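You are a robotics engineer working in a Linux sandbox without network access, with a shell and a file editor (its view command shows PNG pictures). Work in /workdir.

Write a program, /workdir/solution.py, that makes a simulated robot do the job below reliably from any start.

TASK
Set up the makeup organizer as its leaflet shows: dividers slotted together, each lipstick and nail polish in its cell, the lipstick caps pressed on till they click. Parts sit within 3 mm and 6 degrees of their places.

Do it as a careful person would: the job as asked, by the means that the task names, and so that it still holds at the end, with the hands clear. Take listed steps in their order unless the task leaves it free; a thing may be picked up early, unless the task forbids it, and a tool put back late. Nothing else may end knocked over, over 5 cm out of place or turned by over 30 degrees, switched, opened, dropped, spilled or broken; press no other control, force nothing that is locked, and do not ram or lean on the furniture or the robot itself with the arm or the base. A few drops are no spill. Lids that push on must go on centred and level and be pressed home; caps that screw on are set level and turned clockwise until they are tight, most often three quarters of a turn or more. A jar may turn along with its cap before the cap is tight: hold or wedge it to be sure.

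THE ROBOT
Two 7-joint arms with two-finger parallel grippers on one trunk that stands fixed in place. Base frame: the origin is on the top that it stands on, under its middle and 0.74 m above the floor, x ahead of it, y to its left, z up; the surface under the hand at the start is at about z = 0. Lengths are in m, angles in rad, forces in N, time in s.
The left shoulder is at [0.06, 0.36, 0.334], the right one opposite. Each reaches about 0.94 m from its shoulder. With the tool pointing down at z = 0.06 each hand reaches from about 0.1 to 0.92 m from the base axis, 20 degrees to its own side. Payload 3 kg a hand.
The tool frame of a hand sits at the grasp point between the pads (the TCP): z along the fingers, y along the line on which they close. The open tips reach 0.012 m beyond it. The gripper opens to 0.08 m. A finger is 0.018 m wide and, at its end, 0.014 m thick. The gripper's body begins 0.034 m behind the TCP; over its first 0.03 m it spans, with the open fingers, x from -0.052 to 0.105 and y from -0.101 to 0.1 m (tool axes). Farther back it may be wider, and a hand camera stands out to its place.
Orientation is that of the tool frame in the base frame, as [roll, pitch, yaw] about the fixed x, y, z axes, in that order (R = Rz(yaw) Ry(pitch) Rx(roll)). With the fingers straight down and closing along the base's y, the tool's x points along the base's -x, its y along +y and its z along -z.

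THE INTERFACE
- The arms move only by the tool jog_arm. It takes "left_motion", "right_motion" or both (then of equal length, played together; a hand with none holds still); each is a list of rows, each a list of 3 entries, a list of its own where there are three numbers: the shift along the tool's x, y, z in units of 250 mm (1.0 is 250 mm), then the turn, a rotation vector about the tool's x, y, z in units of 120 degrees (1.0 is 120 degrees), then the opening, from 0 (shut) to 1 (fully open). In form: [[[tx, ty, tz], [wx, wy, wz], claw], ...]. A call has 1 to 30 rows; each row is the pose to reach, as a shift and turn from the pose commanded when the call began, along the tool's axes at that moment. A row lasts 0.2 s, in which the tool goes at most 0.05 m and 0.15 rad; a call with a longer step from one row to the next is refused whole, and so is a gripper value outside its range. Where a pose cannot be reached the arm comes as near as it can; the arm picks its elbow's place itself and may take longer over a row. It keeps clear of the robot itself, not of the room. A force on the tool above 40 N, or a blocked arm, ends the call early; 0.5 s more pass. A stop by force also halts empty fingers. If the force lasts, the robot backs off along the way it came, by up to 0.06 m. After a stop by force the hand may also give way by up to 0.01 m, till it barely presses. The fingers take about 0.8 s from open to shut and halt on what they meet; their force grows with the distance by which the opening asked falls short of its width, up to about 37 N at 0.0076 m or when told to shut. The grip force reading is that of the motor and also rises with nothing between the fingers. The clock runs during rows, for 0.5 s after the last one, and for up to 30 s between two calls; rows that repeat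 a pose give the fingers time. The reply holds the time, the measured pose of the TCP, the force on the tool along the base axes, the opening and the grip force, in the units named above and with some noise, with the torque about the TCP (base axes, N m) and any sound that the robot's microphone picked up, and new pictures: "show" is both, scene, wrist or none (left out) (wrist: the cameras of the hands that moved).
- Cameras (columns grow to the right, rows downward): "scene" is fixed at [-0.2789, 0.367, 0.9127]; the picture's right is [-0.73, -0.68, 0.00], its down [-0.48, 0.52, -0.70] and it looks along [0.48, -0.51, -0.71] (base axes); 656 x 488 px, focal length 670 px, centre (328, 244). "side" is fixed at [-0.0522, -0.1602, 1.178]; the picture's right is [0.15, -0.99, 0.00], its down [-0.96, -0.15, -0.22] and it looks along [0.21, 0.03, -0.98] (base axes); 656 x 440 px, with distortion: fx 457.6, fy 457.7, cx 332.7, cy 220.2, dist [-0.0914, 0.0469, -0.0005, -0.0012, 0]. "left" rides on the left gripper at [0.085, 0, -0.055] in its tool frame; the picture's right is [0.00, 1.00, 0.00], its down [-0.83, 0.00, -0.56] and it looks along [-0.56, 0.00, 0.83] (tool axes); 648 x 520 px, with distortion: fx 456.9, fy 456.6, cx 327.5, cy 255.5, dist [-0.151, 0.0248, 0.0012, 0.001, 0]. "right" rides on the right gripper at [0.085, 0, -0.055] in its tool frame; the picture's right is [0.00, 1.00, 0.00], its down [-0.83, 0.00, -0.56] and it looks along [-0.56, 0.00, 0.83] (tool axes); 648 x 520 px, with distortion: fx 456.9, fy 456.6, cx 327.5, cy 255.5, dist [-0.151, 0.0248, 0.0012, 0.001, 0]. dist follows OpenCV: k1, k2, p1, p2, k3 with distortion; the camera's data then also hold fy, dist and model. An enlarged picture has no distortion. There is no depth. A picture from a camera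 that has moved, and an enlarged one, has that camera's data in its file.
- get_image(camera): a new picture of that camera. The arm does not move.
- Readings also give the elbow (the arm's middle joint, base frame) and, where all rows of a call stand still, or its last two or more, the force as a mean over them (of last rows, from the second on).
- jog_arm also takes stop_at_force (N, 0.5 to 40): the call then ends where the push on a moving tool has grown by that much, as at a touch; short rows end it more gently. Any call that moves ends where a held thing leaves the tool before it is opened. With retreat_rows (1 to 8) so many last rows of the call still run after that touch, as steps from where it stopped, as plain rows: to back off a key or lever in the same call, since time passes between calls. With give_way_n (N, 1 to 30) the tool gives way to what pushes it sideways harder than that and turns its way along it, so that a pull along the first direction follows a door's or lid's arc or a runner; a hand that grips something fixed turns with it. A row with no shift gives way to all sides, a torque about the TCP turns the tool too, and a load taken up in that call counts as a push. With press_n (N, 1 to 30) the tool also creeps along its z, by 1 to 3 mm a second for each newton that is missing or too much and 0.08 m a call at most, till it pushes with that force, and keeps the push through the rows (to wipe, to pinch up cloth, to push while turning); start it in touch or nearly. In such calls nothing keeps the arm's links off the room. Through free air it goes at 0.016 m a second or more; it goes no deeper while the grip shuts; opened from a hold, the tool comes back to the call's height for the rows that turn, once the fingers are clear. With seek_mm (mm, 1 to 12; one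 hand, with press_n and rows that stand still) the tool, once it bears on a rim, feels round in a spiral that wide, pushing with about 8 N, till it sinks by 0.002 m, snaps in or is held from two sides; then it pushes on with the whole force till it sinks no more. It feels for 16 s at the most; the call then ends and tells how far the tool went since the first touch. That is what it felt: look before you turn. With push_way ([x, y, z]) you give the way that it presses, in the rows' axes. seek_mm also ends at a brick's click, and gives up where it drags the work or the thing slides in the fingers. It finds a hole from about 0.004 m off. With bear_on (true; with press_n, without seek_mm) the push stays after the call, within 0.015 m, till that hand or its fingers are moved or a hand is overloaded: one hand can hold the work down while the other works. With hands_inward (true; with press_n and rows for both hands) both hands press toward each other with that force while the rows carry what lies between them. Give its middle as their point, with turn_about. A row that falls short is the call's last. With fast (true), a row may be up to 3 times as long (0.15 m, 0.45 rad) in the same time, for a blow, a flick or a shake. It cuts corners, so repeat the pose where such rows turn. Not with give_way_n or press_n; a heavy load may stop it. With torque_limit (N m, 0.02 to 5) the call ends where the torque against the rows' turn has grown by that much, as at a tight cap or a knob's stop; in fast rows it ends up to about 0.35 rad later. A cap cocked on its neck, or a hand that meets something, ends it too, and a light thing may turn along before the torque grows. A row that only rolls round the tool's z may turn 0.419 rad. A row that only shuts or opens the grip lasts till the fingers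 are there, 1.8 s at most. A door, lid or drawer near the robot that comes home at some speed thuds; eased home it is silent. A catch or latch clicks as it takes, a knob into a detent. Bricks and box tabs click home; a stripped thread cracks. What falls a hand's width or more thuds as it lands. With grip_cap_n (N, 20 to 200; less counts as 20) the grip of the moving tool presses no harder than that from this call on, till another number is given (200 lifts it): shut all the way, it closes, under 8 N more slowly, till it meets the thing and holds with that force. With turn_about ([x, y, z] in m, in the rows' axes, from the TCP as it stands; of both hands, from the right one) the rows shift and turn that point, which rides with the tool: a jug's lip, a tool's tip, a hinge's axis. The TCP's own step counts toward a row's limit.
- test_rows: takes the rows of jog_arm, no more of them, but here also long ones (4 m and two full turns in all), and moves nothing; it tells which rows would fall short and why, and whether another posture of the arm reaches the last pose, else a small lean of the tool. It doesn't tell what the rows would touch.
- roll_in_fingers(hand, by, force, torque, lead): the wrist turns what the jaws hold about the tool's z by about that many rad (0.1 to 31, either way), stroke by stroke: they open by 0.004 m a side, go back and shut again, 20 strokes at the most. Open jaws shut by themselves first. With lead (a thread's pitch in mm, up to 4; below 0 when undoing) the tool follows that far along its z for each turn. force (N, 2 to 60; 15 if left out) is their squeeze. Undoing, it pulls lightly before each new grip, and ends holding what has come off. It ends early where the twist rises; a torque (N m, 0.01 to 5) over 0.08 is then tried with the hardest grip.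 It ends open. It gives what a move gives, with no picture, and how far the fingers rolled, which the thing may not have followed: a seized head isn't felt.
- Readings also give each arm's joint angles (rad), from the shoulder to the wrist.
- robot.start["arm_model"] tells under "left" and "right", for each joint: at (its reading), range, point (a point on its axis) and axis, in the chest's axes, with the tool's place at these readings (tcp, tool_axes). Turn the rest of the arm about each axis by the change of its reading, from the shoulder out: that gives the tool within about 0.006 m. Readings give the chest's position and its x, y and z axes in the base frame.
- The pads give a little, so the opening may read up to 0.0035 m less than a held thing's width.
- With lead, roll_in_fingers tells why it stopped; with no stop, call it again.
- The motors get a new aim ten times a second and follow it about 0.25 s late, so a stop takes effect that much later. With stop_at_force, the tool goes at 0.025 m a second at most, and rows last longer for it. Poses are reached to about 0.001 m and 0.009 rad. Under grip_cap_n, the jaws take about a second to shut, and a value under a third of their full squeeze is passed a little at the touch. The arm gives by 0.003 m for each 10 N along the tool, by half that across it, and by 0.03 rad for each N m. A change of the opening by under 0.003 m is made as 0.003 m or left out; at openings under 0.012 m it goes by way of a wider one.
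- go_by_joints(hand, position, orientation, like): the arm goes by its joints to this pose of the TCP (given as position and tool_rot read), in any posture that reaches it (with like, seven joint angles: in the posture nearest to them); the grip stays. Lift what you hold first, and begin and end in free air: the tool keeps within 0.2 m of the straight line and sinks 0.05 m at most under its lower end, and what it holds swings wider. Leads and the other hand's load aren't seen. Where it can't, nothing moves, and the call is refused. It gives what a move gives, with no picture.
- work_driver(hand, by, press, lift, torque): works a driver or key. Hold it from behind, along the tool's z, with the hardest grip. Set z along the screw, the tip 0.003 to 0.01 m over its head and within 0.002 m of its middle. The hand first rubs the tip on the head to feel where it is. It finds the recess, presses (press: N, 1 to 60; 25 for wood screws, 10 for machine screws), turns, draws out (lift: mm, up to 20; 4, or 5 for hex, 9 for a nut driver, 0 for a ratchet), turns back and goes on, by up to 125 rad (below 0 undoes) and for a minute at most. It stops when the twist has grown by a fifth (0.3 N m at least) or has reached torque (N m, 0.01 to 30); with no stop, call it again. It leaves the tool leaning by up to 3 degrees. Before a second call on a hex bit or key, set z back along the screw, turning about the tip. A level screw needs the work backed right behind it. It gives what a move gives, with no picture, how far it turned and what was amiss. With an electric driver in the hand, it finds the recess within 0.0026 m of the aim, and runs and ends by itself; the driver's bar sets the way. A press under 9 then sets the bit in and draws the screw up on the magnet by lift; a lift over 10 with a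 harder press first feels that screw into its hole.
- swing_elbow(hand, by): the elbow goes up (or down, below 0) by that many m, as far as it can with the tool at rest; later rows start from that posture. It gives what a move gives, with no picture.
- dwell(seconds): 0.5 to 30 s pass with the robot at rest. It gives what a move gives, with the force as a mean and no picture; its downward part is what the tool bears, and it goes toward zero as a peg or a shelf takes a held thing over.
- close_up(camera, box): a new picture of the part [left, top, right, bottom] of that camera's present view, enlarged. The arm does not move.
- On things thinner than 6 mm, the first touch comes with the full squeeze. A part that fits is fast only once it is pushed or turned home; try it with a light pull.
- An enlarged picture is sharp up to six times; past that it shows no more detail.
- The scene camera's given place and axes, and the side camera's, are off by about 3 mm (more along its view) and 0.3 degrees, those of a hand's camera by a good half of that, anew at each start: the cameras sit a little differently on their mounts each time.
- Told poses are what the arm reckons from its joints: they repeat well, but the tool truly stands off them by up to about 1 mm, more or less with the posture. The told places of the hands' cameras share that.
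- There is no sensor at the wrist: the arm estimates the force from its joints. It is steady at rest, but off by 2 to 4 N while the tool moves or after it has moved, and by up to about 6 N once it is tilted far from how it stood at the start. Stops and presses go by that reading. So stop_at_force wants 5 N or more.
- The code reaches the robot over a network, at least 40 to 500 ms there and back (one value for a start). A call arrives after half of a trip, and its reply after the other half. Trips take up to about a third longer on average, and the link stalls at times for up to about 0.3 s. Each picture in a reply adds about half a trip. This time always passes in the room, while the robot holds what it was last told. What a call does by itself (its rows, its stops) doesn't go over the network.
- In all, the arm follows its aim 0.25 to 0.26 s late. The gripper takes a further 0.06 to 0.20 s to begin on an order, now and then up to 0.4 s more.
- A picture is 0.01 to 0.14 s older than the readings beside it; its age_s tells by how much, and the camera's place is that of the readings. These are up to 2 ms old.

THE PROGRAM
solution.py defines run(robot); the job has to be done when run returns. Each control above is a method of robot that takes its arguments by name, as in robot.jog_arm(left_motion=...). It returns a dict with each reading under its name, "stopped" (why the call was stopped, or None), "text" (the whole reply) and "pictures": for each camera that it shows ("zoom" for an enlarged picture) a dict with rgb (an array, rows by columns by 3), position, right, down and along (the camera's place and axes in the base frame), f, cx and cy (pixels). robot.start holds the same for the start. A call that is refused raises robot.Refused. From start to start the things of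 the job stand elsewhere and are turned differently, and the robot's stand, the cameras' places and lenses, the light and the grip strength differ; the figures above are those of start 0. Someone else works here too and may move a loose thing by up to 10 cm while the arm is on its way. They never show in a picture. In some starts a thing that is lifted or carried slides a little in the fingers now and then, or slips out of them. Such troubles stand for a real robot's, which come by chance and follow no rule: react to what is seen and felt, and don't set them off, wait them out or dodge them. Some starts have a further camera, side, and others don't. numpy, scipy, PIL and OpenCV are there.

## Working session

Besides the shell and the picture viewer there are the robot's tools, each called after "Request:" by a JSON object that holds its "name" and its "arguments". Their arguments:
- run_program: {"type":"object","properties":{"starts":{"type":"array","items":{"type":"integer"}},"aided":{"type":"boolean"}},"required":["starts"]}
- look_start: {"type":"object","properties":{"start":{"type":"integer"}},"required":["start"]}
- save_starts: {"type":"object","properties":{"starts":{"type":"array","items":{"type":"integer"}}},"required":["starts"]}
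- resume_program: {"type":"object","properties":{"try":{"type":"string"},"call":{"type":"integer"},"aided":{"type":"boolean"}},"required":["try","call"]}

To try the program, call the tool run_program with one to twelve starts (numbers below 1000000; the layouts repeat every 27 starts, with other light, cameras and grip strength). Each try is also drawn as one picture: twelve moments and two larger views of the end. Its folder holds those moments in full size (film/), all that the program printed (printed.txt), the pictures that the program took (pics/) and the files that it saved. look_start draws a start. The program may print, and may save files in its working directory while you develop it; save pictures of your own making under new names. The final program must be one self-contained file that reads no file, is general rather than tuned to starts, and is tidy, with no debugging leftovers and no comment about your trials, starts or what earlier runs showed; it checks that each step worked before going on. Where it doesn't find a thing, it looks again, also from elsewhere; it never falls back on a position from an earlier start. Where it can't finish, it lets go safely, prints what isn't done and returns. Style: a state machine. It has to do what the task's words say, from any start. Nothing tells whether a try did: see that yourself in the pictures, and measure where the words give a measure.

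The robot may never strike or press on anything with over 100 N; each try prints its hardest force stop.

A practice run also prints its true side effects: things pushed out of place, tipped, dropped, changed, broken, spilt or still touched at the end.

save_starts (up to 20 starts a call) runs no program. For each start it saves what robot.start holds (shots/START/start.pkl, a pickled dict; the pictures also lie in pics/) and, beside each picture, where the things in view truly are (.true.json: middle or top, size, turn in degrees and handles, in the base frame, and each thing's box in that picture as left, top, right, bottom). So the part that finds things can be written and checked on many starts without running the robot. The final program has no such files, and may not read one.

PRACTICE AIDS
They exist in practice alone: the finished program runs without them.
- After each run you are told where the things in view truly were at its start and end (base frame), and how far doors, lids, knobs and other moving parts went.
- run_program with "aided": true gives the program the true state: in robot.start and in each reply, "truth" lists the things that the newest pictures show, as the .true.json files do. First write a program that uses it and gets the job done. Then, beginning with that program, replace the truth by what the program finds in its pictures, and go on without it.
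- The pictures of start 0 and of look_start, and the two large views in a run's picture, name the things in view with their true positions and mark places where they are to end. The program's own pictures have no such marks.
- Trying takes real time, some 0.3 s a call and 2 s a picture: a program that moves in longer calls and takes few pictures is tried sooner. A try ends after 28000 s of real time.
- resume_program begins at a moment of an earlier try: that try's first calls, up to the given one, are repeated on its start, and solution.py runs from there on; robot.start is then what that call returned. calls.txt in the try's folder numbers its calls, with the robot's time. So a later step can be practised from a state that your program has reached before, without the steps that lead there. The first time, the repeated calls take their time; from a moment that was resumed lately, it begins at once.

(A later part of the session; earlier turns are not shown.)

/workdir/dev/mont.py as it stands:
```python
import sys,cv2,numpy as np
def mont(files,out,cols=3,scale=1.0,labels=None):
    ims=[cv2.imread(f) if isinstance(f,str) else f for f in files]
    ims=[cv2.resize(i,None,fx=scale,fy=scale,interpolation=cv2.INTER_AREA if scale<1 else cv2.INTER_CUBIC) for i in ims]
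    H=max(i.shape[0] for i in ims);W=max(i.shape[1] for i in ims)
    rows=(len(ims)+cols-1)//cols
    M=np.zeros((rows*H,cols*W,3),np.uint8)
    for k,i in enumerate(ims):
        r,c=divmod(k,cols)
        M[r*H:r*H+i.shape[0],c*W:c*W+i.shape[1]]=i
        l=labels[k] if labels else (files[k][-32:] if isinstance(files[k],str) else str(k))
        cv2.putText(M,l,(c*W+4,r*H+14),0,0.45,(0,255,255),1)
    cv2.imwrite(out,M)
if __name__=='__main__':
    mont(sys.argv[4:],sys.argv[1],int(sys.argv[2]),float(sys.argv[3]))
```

View /workdir/tmp/m1.png

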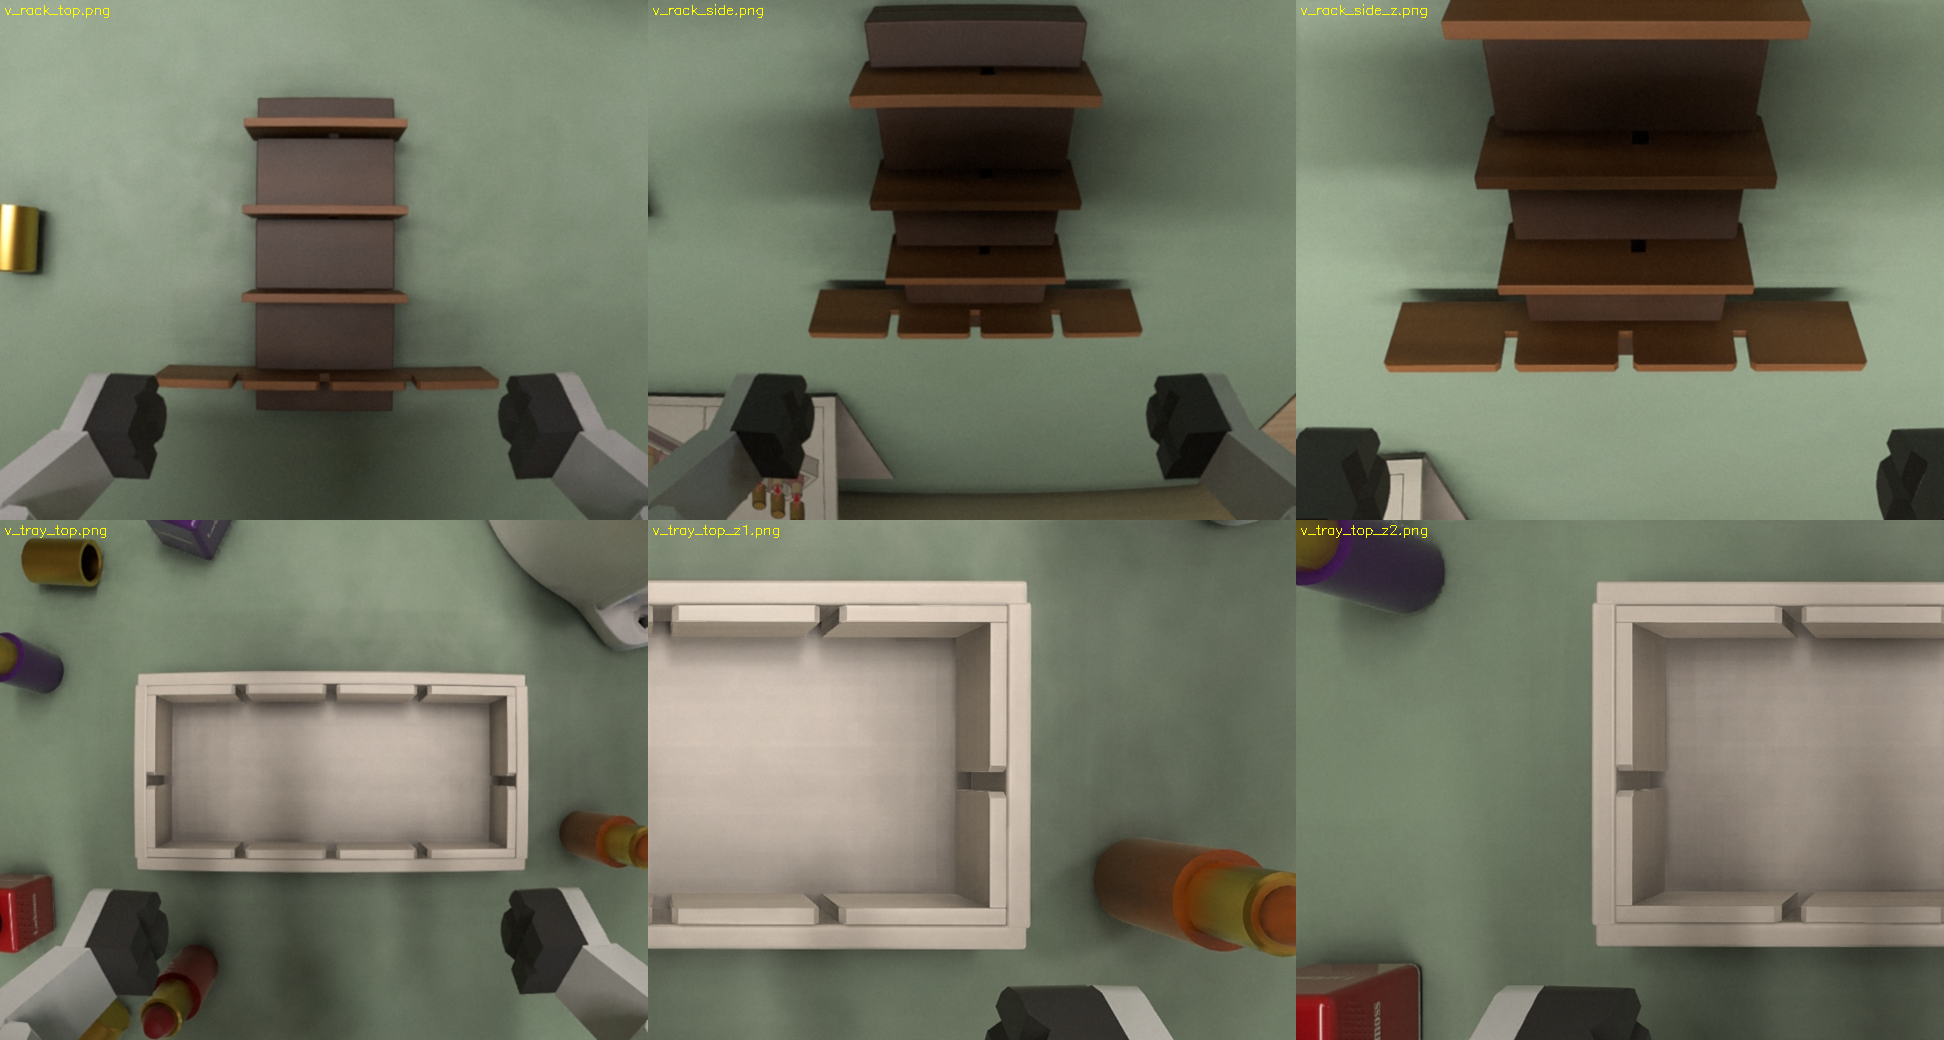

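View /workdir/tmp/m2.png

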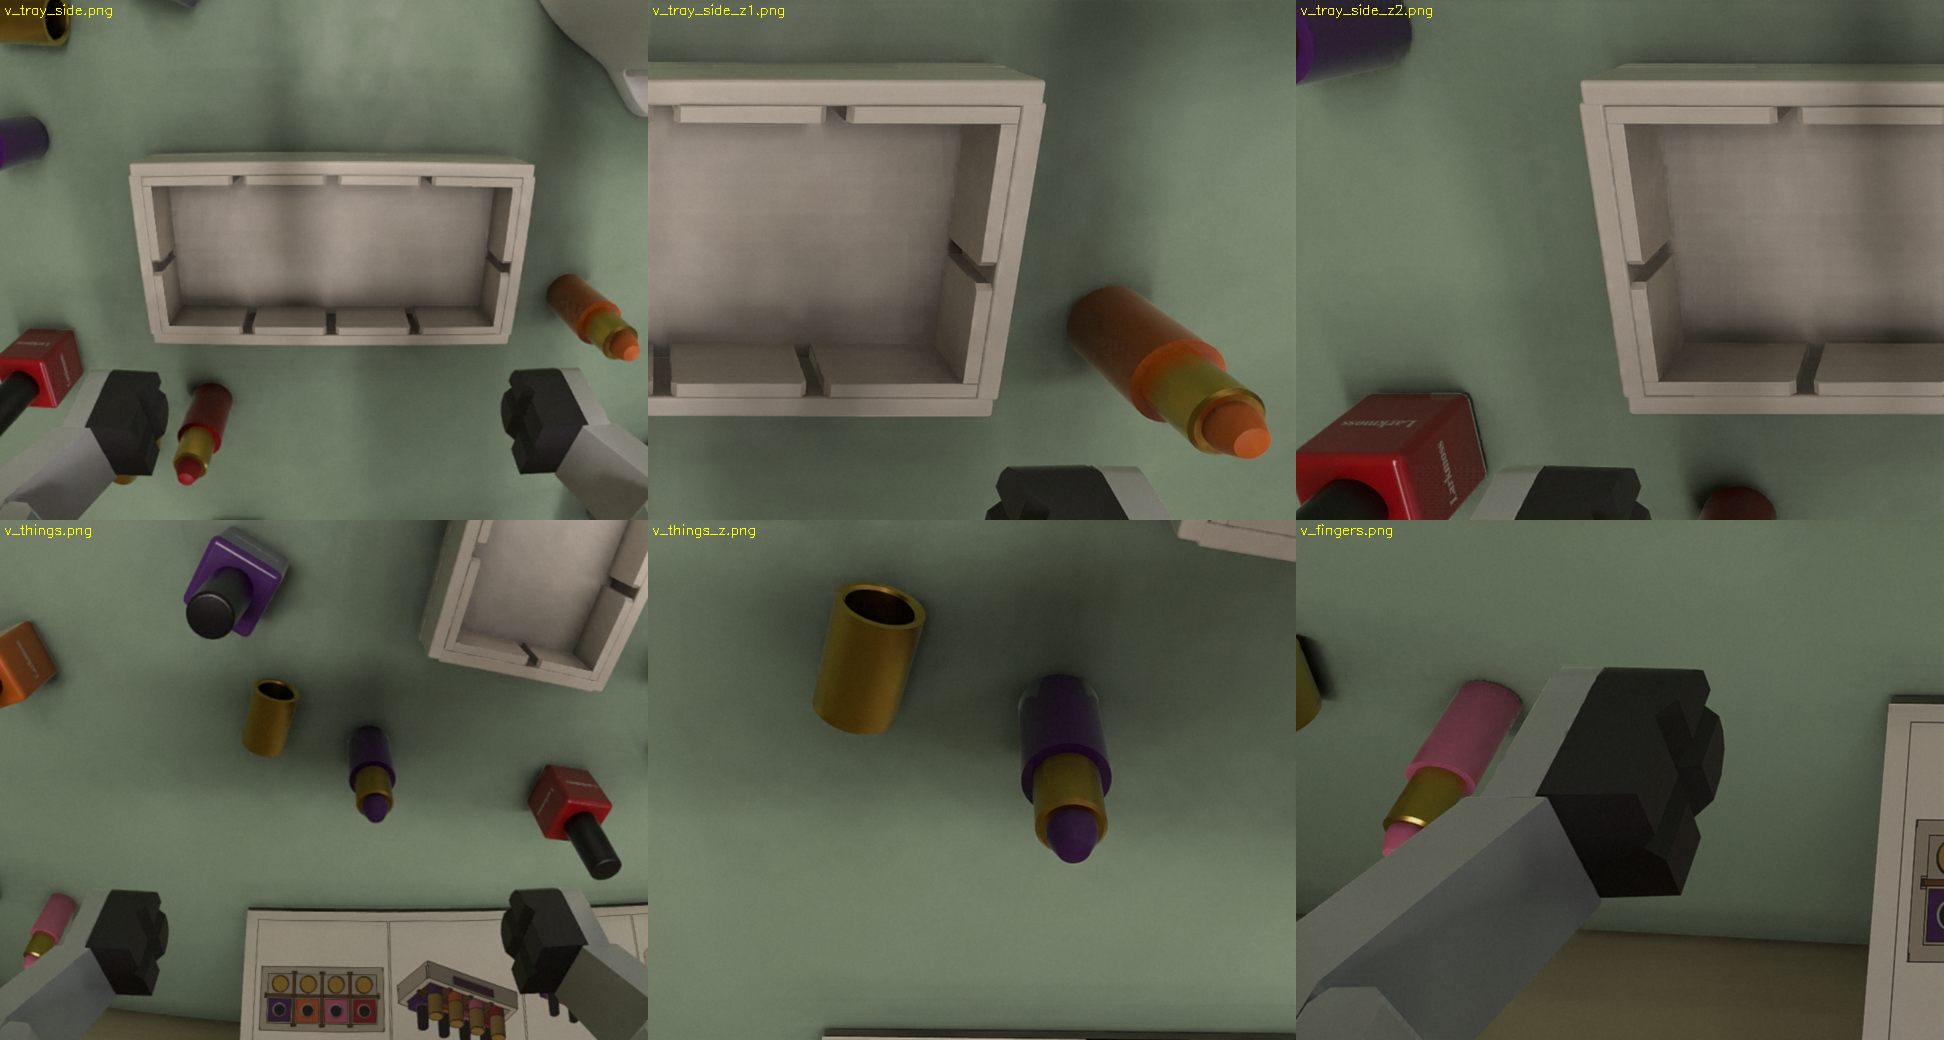

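View /workdir/runs/003_start0/film.png

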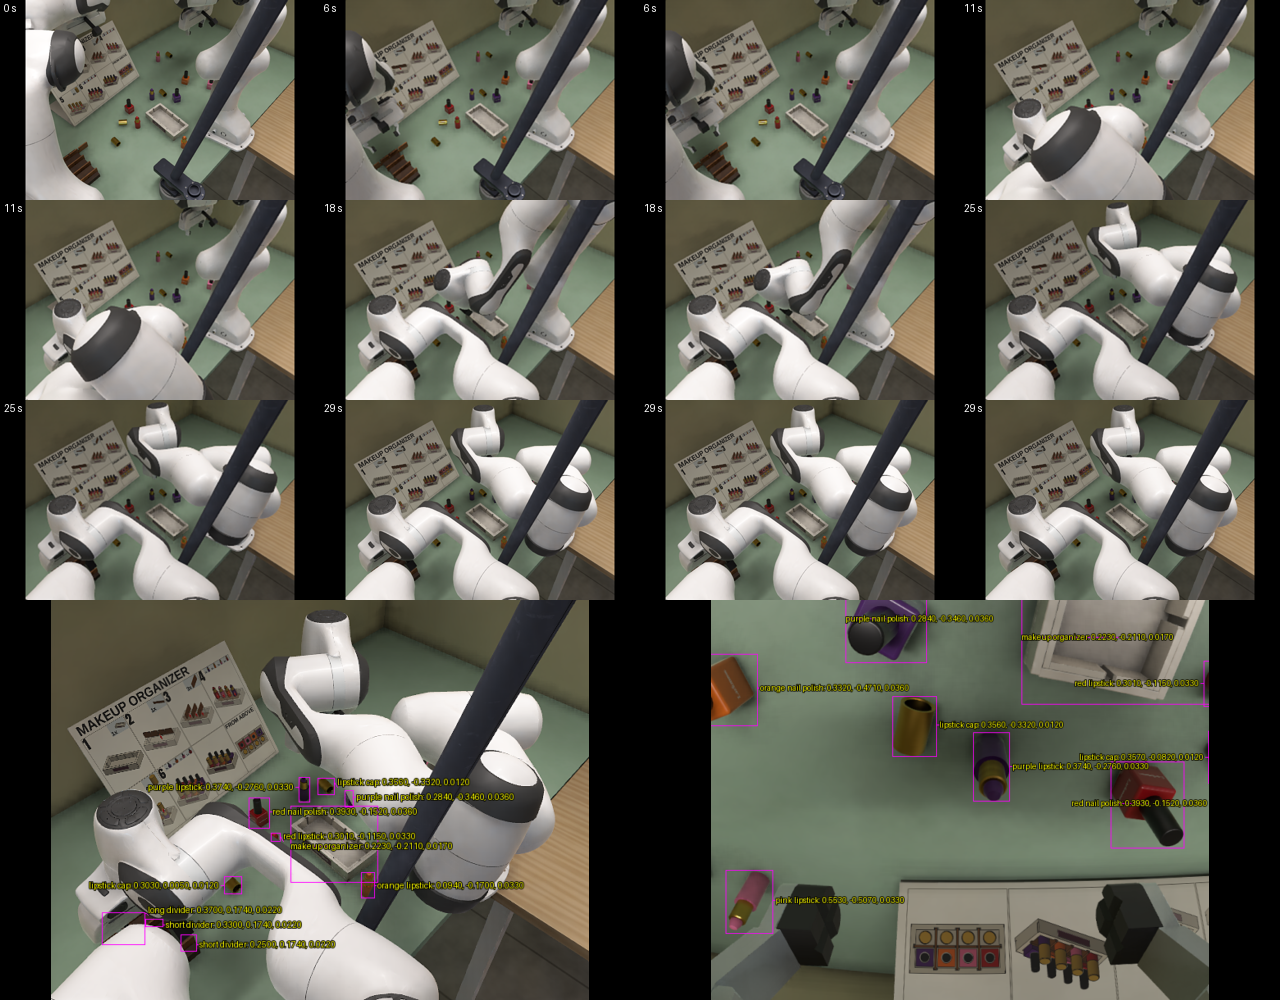

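```bash
cd /workdir; cat > dev/km.py <<'E'
import pickle,numpy as np
from scipy.spatial.transform import Rotation as Rot
np.set_printoptions(precision=4,suppress=True,linewidth=200)
for s in range(0,27):
    d=pickle.load(open(f'shots/{s}/start.pkl','rb'))
    out=[]
    for h in ('left','right'):
        m=d['arm_model'][h]
        P=np.array(m['point']);A=np.array(m['axis']);A/=np.linalg.norm(A,axis=1)[:,None];t=np.array(m['tcp']);X=np.array(m['tool_axes'])
        for i in range(7):
            R=Rot.from_rotvec(-A[i]*m['at'][i]).as_matrix()
            P[i+1:]=(P[i+1:]-P[i])@R.T+P[i];A[i+1:]=A[i+1:]@R.T;t=R@(t-P[i])+P[i];X=X@R.T
        if s<1: print(h,P,A,t,X,sep='\n')
        out.append((P[0],t))
    print(s,d['chest position'],out[0][0],out[0][1],out[1][0],out[1][1],[ (c,p['rgb'].shape[:2],p['f'],p['cx'],p['cy'],p.get('dist')) for c,p in d['pictures'].items() if c in('left',)], d['pictures']['right']['f'])
E
python3 dev/km.py
```

```text
left
[[ 0.06    0.36    0.    ]
 [ 0.06    0.36    0.    ]
 [ 0.0599  0.36    0.316 ]
 [ 0.1425  0.36    0.3161]
 [ 0.0601  0.3601  0.7   ]
 [ 0.0601  0.3601  0.7   ]
 [-0.0279  0.3601  0.807 ]]
[[ 0.      0.     -1.    ]
 [-0.      1.      0.    ]
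 [-0.0001  0.     -1.    ]
 [-0.0001  1.      0.    ]
 [ 0.     -0.     -1.    ]
 [-0.      1.     -0.0001]
 [-0.     -0.     -1.    ]]
[-0.0278  0.3601  0.907 ]
[[ 1.  0. -0.]
 [-0.  1. -0.]
 [ 0.  0.  1.]]
right
[[ 0.06   -0.36    0.    ]
 [ 0.06   -0.36    0.    ]
 [ 0.06   -0.36    0.316 ]
 [ 0.1425 -0.36    0.316 ]
 [ 0.06   -0.36    0.7   ]
 [ 0.06   -0.36    0.7   ]
 [-0.0279 -0.3599  0.807 ]]
[[ 0.      0.      1.    ]
 [-0.0001  1.      0.    ]
 [-0.0001 -0.      1.    ]
 [-0.      1.     -0.    ]
 [ 0.      0.0001  1.    ]
 [-0.0001  1.     -0.0001]
 [-0.      0.      1.    ]]
[-0.028 -0.36   0.907]
[[ 1.  0.  0.]
 [-0.  1. -0.]
 [-0.  0.  1.]]
0 [0.0001, -0.0002, 0.334] [0.06 0.36 0.  ] [-0.0278  0.3601  0.907 ] [ 0.06 -0.36  0.  ] [-0.028 -0.36   0.907] [('left', (520, 648), 456.9, 327.5, 255.5, array([-0.151 ,  0.0248,  0.0012,  0.001 ,  0.    ]))] 456.9
1 [0.0001, -0.0001, 0.3338] [0.06 0.36 0.  ] [-0.0279  0.3601  0.9071] [ 0.06 -0.36  0.  ] [-0.0279 -0.3601  0.907 ] [('left', (520, 648), 456.9, 327.5, 255.5, array([-0.151 ,  0.0248,  0.0012,  0.001 ,  0.    ]))] 456.9
2 [-0.0001, 0.0001, 0.3341] [0.06 0.36 0.  ] [-0.028  0.36   0.907] [ 0.06 -0.36  0.  ] [-0.0278 -0.3599  0.907 ] [('left', (520, 648), 456.9, 327.5, 255.5, array([-0.151 ,  0.0248,  0.0012,  0.001 ,  0.    ]))] 456.9
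3 [0.0, -0.0, 0.334] [0.06 0.36 0.  ] [-0.0281  0.36    0.9071] [ 0.06 -0.36  0.  ] [-0.0281 -0.36    0.907 ] [('left', (520, 648), 456.9, 327.5, 255.5, array([-0.151 ,  0.0248,  0.0012,  0.001 ,  0.    ]))] 456.9
4 [-0.0002, -0.0, 0.3339] [0.06 0.36 0.  ] [-0.028  0.36   0.907] [ 0.06 -0.36  0.  ] [-0.028 -0.36   0.907] [('left', (520, 648), 456.9, 327.5, 255.5, array([-0.151 ,  0.0248,  0.0012,  0.001 ,  0.    ]))] 456.9
5 [-0.0002, 0.0002, 0.3339] [0.06 0.36 0.  ] [-0.0282  0.36    0.9069] [ 0.06 -0.36  0.  ] [-0.0281 -0.36    0.907 ] [('left', (520, 648), 456.9, 327.5, 255.5, array([-0.151 ,  0.0248,  0.0012,  0.001 ,  0.    ]))] 456.9
6 [0.0, -0.0001, 0.3341] [0.06 0.36 0.  ] [-0.0281  0.3599  0.907 ] [ 0.06 -0.36  0.  ] [-0.028 -0.36   0.907] [('left', (520, 648), 456.9, 327.5, 255.5, array([-0.151 ,  0.0248,  0.0012,  0.001 ,  0.    ]))] 456.9
7 [-0.0002, 0.0, 0.3341] [0.06 0.36 0.  ] [-0.028   0.3599  0.9069] [ 0.06 -0.36  0.  ] [-0.028  -0.36    0.9071] [('left', (520, 648), 456.9, 327.5, 255.5, array([-0.151 ,  0.0248,  0.0012,  0.001 ,  0.    ]))] 456.9
8 [0.0, -0.0001, 0.3341] [0.06 0.36 0.  ] [-0.0281  0.36    0.907 ] [ 0.06 -0.36  0.  ] [-0.028  -0.3601  0.9069] [('left', (520, 648), 456.9, 327.5, 255.5, array([-0.151 ,  0.0248,  0.0012,  0.001 ,  0.    ]))] 456.9
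9 [-0.0001, 0.0002, 0.3341] [0.06 0.36 0.  ] [-0.0279  0.36    0.907 ] [ 0.06 -0.36  0.  ] [-0.028  -0.3601  0.907 ] [('left', (520, 648), 456.9, 327.5, 255.5, array([-0.151 ,  0.0248,  0.0012,  0.001 ,  0.    ]))] 456.9
10 [-0.0001, 0.0001, 0.3341] [0.06 0.36 0.  ] [-0.0281  0.36    0.9072] [ 0.06 -0.36  0.  ] [-0.028  -0.36    0.9071] [('left', (520, 648), 456.9, 327.5, 255.5, array([-0.151 ,  0.0248,  0.0012,  0.001 ,  0.    ]))] 456.9
11 [0.0001, -0.0, 0.334] [0.06 0.36 0.  ] [-0.0281  0.36    0.9071] [ 0.06 -0.36  0.  ] [-0.0281 -0.36    0.907 ] [('left', (520, 648), 456.9, 327.5, 255.5, array([-0.151 ,  0.0248,  0.0012,  0.001 ,  0.    ]))] 456.9
12 [0.0001, -0.0002, 0.3341] [0.06 0.36 0.  ] [-0.0279  0.3599  0.9071] [ 0.06 -0.36  0.  ] [-0.0279 -0.36    0.9071] [('left', (520, 648), 456.9, 327.5, 255.5, array([-0.151 ,  0.0248,  0.0012,  0.001 ,  0.    ]))] 456.9
13 [0.0001, 0.0002, 0.3341] [0.06 0.36 0.  ] [-0.028  0.36   0.907] [ 0.06 -0.36  0.  ] [-0.0281 -0.36    0.907 ] [('left', (520, 648), 456.9, 327.5, 255.5, array([-0.151 ,  0.0248,  0.0012,  0.001 ,  0.    ]))] 456.9
14 [0.0001, 0.0001, 0.3339] [0.06 0.36 0.  ] [-0.0278  0.36    0.9071] [ 0.06 -0.36  0.  ] [-0.028  -0.3601  0.9071] [('left', (520, 648), 456.9, 327.5, 255.5, array([-0.151 ,  0.0248,  0.0012,  0.001 ,  0.    ]))] 456.9
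15 [0.0, 0.0, 0.3341] [0.06 0.36 0.  ] [-0.0279  0.3599  0.9071] [ 0.06 -0.36  0.  ] [-0.028  -0.3599  0.9071] [('left', (520, 648), 456.9, 327.5, 255.5, array([-0.151 ,  0.0248,  0.0012,  0.001 ,  0.    ]))] 456.9
16 [0.0, 0.0001, 0.3341] [0.06 0.36 0.  ] [-0.0279  0.36    0.9071] [ 0.06 -0.36  0.  ] [-0.028 -0.36   0.907] [('left', (520, 648), 456.9, 327.5, 255.5, array([-0.151 ,  0.0248,  0.0012,  0.001 ,  0.    ]))] 456.9
17 [-0.0001, -0.0001, 0.334] [0.06 0.36 0.  ] [-0.0281  0.36    0.9071] [ 0.06 -0.36  0.  ] [-0.028  -0.36    0.9071] [('left', (520, 648), 456.9, 327.5, 255.5, array([-0.151 ,  0.0248,  0.0012,  0.001 ,  0.    ]))] 456.9
18 [0.0001, 0.0002, 0.334] [0.06 0.36 0.  ] [-0.0278  0.36    0.9071] [ 0.06 -0.36  0.  ] [-0.028  -0.36    0.9071] [('left', (520, 648), 456.9, 327.5, 255.5, array([-0.151 ,  0.0248,  0.0012,  0.001 ,  0.    ]))] 456.9
19 [0.0002, -0.0, 0.3338] [0.06 0.36 0.  ] [-0.0281  0.3601  0.907 ] [ 0.06 -0.36  0.  ] [-0.0279 -0.36    0.9071] [('left', (520, 648), 456.9, 327.5, 255.5, array([-0.151 ,  0.0248,  0.0012,  0.001 ,  0.    ]))] 456.9
20 [0.0001, 0.0001, 0.3341] [0.06 0.36 0.  ] [-0.028  0.36   0.907] [ 0.06 -0.36  0.  ] [-0.0279 -0.3599  0.9071] [('left', (520, 648), 456.9, 327.5, 255.5, array([-0.151 ,  0.0248,  0.0012,  0.001 ,  0.    ]))] 456.9
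21 [-0.0, 0.0, 0.3341] [0.06 0.36 0.  ] [-0.028  0.36   0.907] [ 0.06 -0.36  0.  ] [-0.028  -0.3601  0.9071] [('left', (520, 648), 456.9, 327.5, 255.5, array([-0.151 ,  0.0248,  0.0012,  0.001 ,  0.    ]))] 456.9
22 [-0.0001, -0.0001, 0.334] [0.06 0.36 0.  ] [-0.028   0.36    0.9071] [ 0.06 -0.36  0.  ] [-0.0279 -0.3601  0.9071] [('left', (520, 648), 456.9, 327.5, 255.5, array([-0.151 ,  0.0248,  0.0012,  0.001 ,  0.    ]))] 456.9
23 [-0.0, 0.0001, 0.3341] [0.06 0.36 0.  ] [-0.0279  0.36    0.907 ] [ 0.06 -0.36  0.  ] [-0.0281 -0.36    0.9069] [('left', (520, 648), 456.9, 327.5, 255.5, array([-0.151 ,  0.0248,  0.0012,  0.001 ,  0.    ]))] 456.9
24 [0.0, -0.0001, 0.334] [0.06 0.36 0.  ] [-0.0279  0.36    0.907 ] [ 0.06 -0.36  0.  ] [-0.0282 -0.36    0.907 ] [('left', (520, 648), 456.9, 327.5, 255.5, array([-0.151 ,  0.0248,  0.0012,  0.001 ,  0.    ]))] 456.9
25 [-0.0001, -0.0001, 0.3339] [0.06 0.36 0.  ] [-0.028   0.36    0.9072] [ 0.06 -0.36  0.  ] [-0.0281 -0.36    0.9069] [('left', (520, 648), 456.9, 327.5, 255.5, array([-0.151 ,  0.0248,  0.0012,  0.001 ,  0.    ]))] 456.9
26 [-0.0001, -0.0, 0.334] [0.06 0.36 0.  ] [-0.0279  0.36    0.907 ] [ 0.06 -0.36  0.  ] [-0.0279 -0.36    0.9072] [('left', (520, 648), 456.9, 327.5, 255.5, array([-0.151 ,  0.0248,  0.0012,  0.001 ,  0.    ]))] 456.9
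```

```bash
cd /workdir; cat > dev/kin0.py <<'E'
import numpy as np
def rot(axis,a):
    a=np.asarray(a,float); c,s=np.cos(a),np.sin(a); R=np.zeros(a.shape+(3,3))
    i,j=(axis+1)%3,(axis+2)%3
    R[...,axis,axis]=1;R[...,i,i]=c;R[...,j,j]=c;R[...,j,i]=s;R[...,i,j]=-s
    return R
UPPER=np.array([0.0825,0,0.316]);FORE=np.array([-0.0825,0,0.384]);HAND=np.array([-0.088,0,0.207])
SPH=[(0,(0,0,-0.27),0.085),(0,(-0.07,0,-0.28),0.08),(0,(0,0,-0.19),0.062),(0,(0,0,-0.12),0.06),
 (1,(0,-0.08,0),0.06),(1,(0,-0.03,0),0.062),(1,(0,-0.025,-0.07),0.06),
 (2,(0,0.03,0),0.062),(2,(0,0.08,0),0.06),(2,(0,0.025,0.07),0.06),(2,(0,0,0.12),0.06),(2,(0,0,0.17),0.06),
 (3,(0,0,0.216),0.06),(3,(0.03,0.015,0.265),0.055),(3,(0.0825,0.06,0.316),0.055),(3,(0.0825,0.02,0.316),0.055),
 (4,(0,-0.02,0),0.055),(4,(0,-0.06,0),0.055),(4,(-0.06,-0.01,0.05),0.055),(4,(-0.0825,0,0.1),0.06),
 (5,(0,0,-0.22),0.06),(5,(0,0.04,-0.175),0.05),(5,(0,0.078,-0.125),0.036),(5,(0,0.088,-0.07),0.036),(5,(0,0.075,0),0.055),
 (6,(0,0,0),0.052),(6,(-0.085,0,0.01),0.048),(6,(-0.085,0,-0.035),0.05),
 (7,(0,0,-0.135),0.048),(7,(0,0.072,-0.088),0.03),(7,(0,-0.072,-0.088),0.03),(7,(0,0,-0.085),0.035),(7,(0,0.075,-0.06),0.027),(7,(0,-0.075,-0.06),0.027),(7,(0.085,0,-0.06),0.025)]
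class Arm:
    def __init__(s,shoulder,sign,rng):
        s.S=np.array(shoulder,float);s.sign=np.array(sign,float);s.rng=np.sort(np.array(rng)*s.sign[:,None],axis=1)
    def frames(s,q):
        q=np.asarray(q);F=[np.broadcast_to(np.eye(3),q.shape[:-1]+(3,3))]
        for i in range(7):F.append(F[-1]@rot(1 if i%2 else 2,q[...,i]))
        S=np.broadcast_to(s.S,q.shape[:-1]+(3,));E=S+F[3]@UPPER;W=E+F[4]@FORE;T=W+F[6]@HAND
        return [S,S,S,S,E,W,W,T],F
    def spheres(s,q):
        O,F=s.frames(q)
        return np.stack([O[l]+F[l]@np.array(c) for l,c,r in SPH],-2)
    def ik(s,p,R,q7=None):
        if q7 is None:q7=np.arange(s.rng[6,0],s.rng[6,1],0.04)
        F6=R@rot(2,-q7);v=p-F6@HAND-s.S
        lu,lf=np.linalg.norm(UPPER),np.linalg.norm(FORE)
        c=((v*v).sum(-1)-lu*lu-lf*lf)/(2*lu*lf)
        q4=np.arccos(np.clip(c,-1,1))+np.arctan2(UPPER[0],UPPER[2])-np.arctan2(FORE[0],FORE[2])
        v4=rot(1,-q4)@UPPER+FORE;v6=np.einsum('nji,nj->ni',F6,v)
        s5=-v6[:,1]/v4[:,0];ok=(abs(c)<1)&(abs(s5)<1);out=[]
        F6,q4,v4,v6,s5,q7=F6[ok],q4[ok],v4[ok],v6[ok],s5[ok],q7[ok]
        wrap=lambda a:(a+np.pi)%(2*np.pi)-np.pi
        for q5 in (np.arcsin(s5),wrap(np.pi-np.arcsin(s5))):
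            q6=wrap(np.arctan2(v4[:,0]*np.cos(q5),v4[:,2])-np.arctan2(v6[:,0],v6[:,2]))
            F3=F6@rot(1,-q6)@rot(2,-q5)@rot(1,-q4)
            q2=np.arccos(np.clip(F3[:,2,2],-1,1));q1=np.arctan2(F3[:,1,2],F3[:,0,2]);q3=np.arctan2(F3[:,2,1],-F3[:,2,0])
            out+=[np.stack([q1,q2,q3,q4,q5,q6,q7],1),np.stack([wrap(q1+np.pi),-q2,wrap(q3+np.pi),q4,q5,q6,q7],1)]
        Q=np.concatenate(out)
        return Q[((Q>s.rng[:,0])&(Q<s.rng[:,1])).all(1)]
RNG=[[-2.86234, 2.86234], [-1.72788, 1.72788], [-2.86234, 2.86234], [0.10472, 3.03687], [-2.86234, 2.86234], [-0.57596, 3.12414], [-3.64774, 2.07694]]
ARMS={'left':Arm([0.06,0.36,0.334],[-1,1,-1,1,-1,1,-1],RNG),'right':Arm([0.06,-0.36,0.334],[1]*7,RNG)}
def project(pic,P):
    P=np.asarray(P,float);d=P-pic['position'];z=d@pic['along'];x=d@pic['right']/z;y=d@pic['down']/z
    if 'dist' in pic:
        k1,k2,p1,p2,k3=pic['dist'];r2=x*x+y*y;k=1+k1*r2+k2*r2*r2+k3*r2**3
        x,y=x*k+2*p1*x*y+p2*(r2+2*x*x),y*k+p1*(r2+2*y*y)+2*p2*x*y
    return np.stack([pic['cx']+pic['f']*x,pic['cy']+pic.get('fy',pic['f'])*y],-1),z
E
cat > dev/t1.py <<'E'
import sys;sys.path.insert(0,'dev')
from kin0 import *
import pickle,cv2
from mont import mont
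ims=[]
for s,c in ((0,'side'),(4,'side'),(3,'scene'),(9,'scene'),(8,'scene'),(7,'side')):
    d=pickle.load(open(f'shots/{s}/start.pkl','rb'));pic=d['pictures'][c];im=pic['rgb'][:,:,::-1].copy()
    for h,a in ARMS.items():
        q=np.array(d[h+'_joint angles'])*a.sign
        O,F=a.frames(q)
        Q=a.ik(O[7],F[7],np.array([q[6]])); print(O[7],d[h+'_position'],np.abs(Q-q).max(1).min(),len(a.ik(O[7],F[7])))
        uv,z=project(pic,a.spheres(q))
        for (u,v),zz,(l,c_,r) in zip(uv,z,SPH):
            if zz>0.1: cv2.circle(im,(int(u),int(v)),int(r*pic['f']/zz),(0,0,255),1)
    for zz in np.arange(0,0.9,0.05):
        uv,z=project(pic,[0,0,zz]);
        if z>0.1:cv2.circle(im,(int(uv[0]),int(uv[1])),int(0.02*pic['f']/z),(0,255,0),1)
    ims.append(im)
mont(ims,'tmp/m1.png',3,1)
E
python3 dev/t1.py
```

```text
[ 0.56155747 -0.10925399  0.32884976] [0.5617, -0.1093, 0.3284] 4.440892098500626e-16 47
[ 0.37022971 -0.56044444  0.25011314] [0.3707, -0.5605, 0.2504] 6.661338147750939e-16 84
[ 0.48364036 -0.02792516  0.26003545] [0.4844, -0.0273, 0.2608] 4.440892098500626e-16 74
[ 0.32511277 -0.47619855  0.34083219] [0.3253, -0.476, 0.3412] 8.187894806610529e-16 89
[0.54281411 0.0397572  0.31951264] [0.5426, 0.04, 0.3193] 6.661338147750939e-16 75
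[ 0.51304715 -0.43355158  0.25868676] [0.5129, -0.4335, 0.2582] 8.604228440844963e-16 88
[ 0.62396501 -0.00478356  0.26479475] [0.6239, -0.0043, 0.2649] 8.881784197001252e-16 54
[ 0.4656598  -0.48360946  0.3185059 ] [0.4658, -0.4841, 0.3184] 6.106226635438361e-16 91
[0.53748325 0.00248252 0.25494102] [0.5377, 0.0029, 0.2544] 3.3306690738754696e-16 66
[ 0.44837747 -0.34802302  0.32418679] [0.4481, -0.3478, 0.3236] 4.440892098500626e-16 95
[0.53556903 0.02928758 0.28277076] [0.5355, 0.0287, 0.2829] 1.4016565685892601e-15 73
[ 0.39470213 -0.33869567  0.29066522] [0.3947, -0.339, 0.2905] 3.157196726277789e-16 91
```

View /workdir/tmp/m1.png

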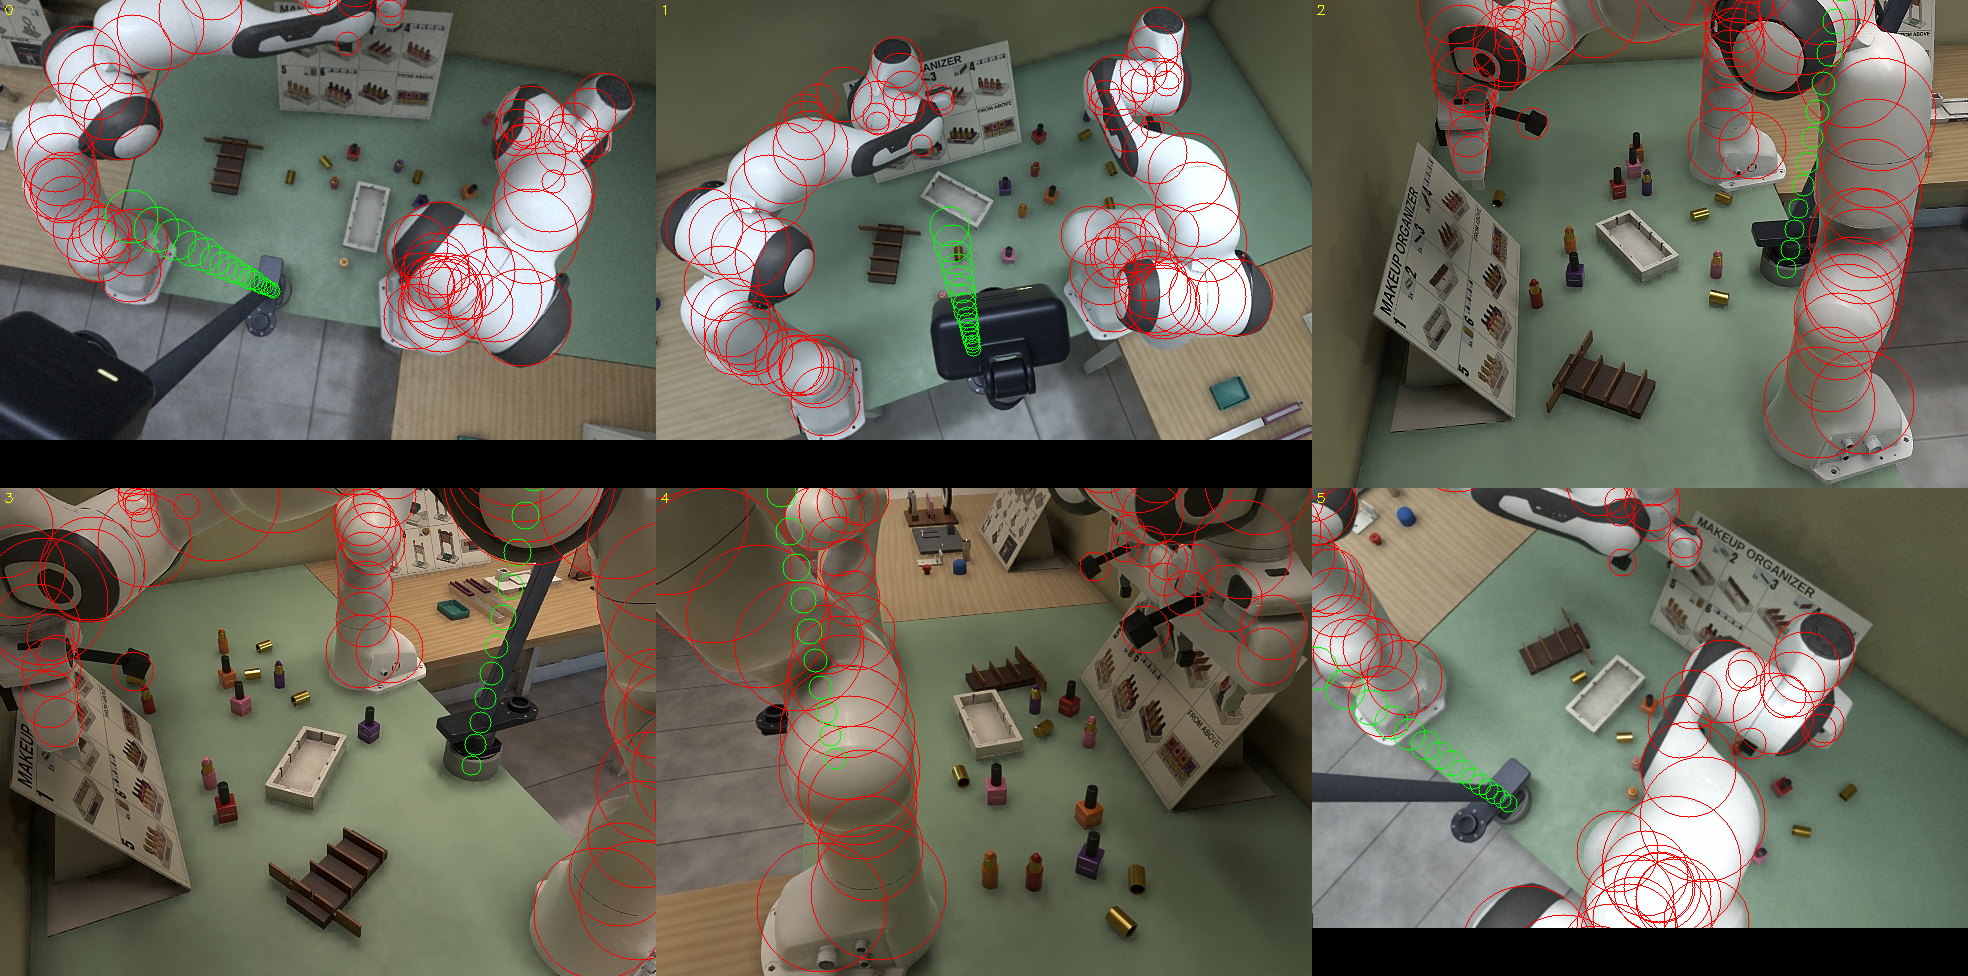

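```bash
cd /workdir; cat >> dev/kin0.py <<'E'
def rays(pic,uv):
    import cv2
    uv=np.asarray(uv,float).reshape(-1,1,2)
    K=np.array([[pic['f'],0,pic['cx']],[0,pic.get('fy',pic['f']),pic['cy']],[0,0,1]])
    n=cv2.undistortPointsIter(uv,K,np.array(pic.get('dist',np.zeros(5))),None,None,(3,30,1e-9)).reshape(-1,2)
    return pic['along']+n[:,:1]*pic['right']+n[:,1:]*pic['down']
def hit(pic,uv,val,axis=2):
    d=rays(pic,uv);t=(val-pic['position'][axis])/d[:,axis]
    return pic['position']+d*t[:,None]
def rectify(pic,origin,ex,ey,xr,yr,res):
    import cv2
    X,Y=np.meshgrid(np.arange(xr[0],xr[1],res),np.arange(yr[0],yr[1],res))
    P=np.array(origin)+X[...,None]*np.array(ex)+Y[...,None]*np.array(ey)
    uv,z=project(pic,P);uv[z<0.02]=-100
    return cv2.remap(pic['rgb'][:,:,::-1].copy(),uv[...,0].astype('f'),uv[...,1].astype('f'),cv2.INTER_CUBIC)
E
cat > dev/t2.py <<'E'
import sys;sys.path.insert(0,'dev')
from kin0 import *
import pickle,cv2
from mont import mont
np.set_printoptions(precision=4,suppress=True)
L=lambda s,c:pickle.load(open(f'shots/{s}/start.pkl','rb'))['pictures'][c]
print(hit(L(0,'side'),[(265,292),(160,378),(269,258)],0,1))
print(hit(L(0,'scene'),[(365,425),(612,10)],0,1))
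print(hit(L(7,'side'),[(180,310),(5,298)],0,1))
print(hit(L(9,'scene'),[(1800-1312,1210-976),(1862-1312,1050-976),(1760-1312,1225-976),(1845-1312,1195-976)],0,1))
ims=[]
for s in range(27):
    d=pickle.load(open(f'shots/{s}/start.pkl','rb'))
    pic=d['pictures']['side'] if 'side' in d['pictures'] else d['pictures']['scene']
    im=rectify(pic,[0,0,0],[0,-1,0],[-1,0,0],(-0.6,0.95),(-0.95,0.15),0.004)
    for x in np.arange(0,0.95,0.1): cv2.line(im,(0,int((0.95-x)/0.004)),(10,int((0.95-x)/0.004)),(0,255,255))
    for x in (0.5,0.8): cv2.line(im,(0,int((0.95-x)/0.004)),(400,int((0.95-x)/0.004)),(0,255,255))
    for y in (0,-0.7,0.4): cv2.line(im,(int((0.6-y)/0.004),0),(int((0.6-y)/0.004),400),(0,255,255))
    ims.append(im)
mont(ims[:25],'tmp/m1.png',5,1)
E
python3 dev/t2.py
```

```text
[[-0.0112  0.      0.1425]
 [-0.1337  0.      0.7113]
 [ 0.0625  0.      0.1731]]
[[-0.006   0.      0.1068]
 [-0.154   0.      0.7383]]
[[-0.0097 -0.      0.1044]
 [-0.1015  0.      0.567 ]]
[[-0.0168  0.      0.0962]
 [-0.0639  0.      0.3774]
 [ 0.0635  0.      0.0862]
 [-0.1121  0.      0.1035]]
```

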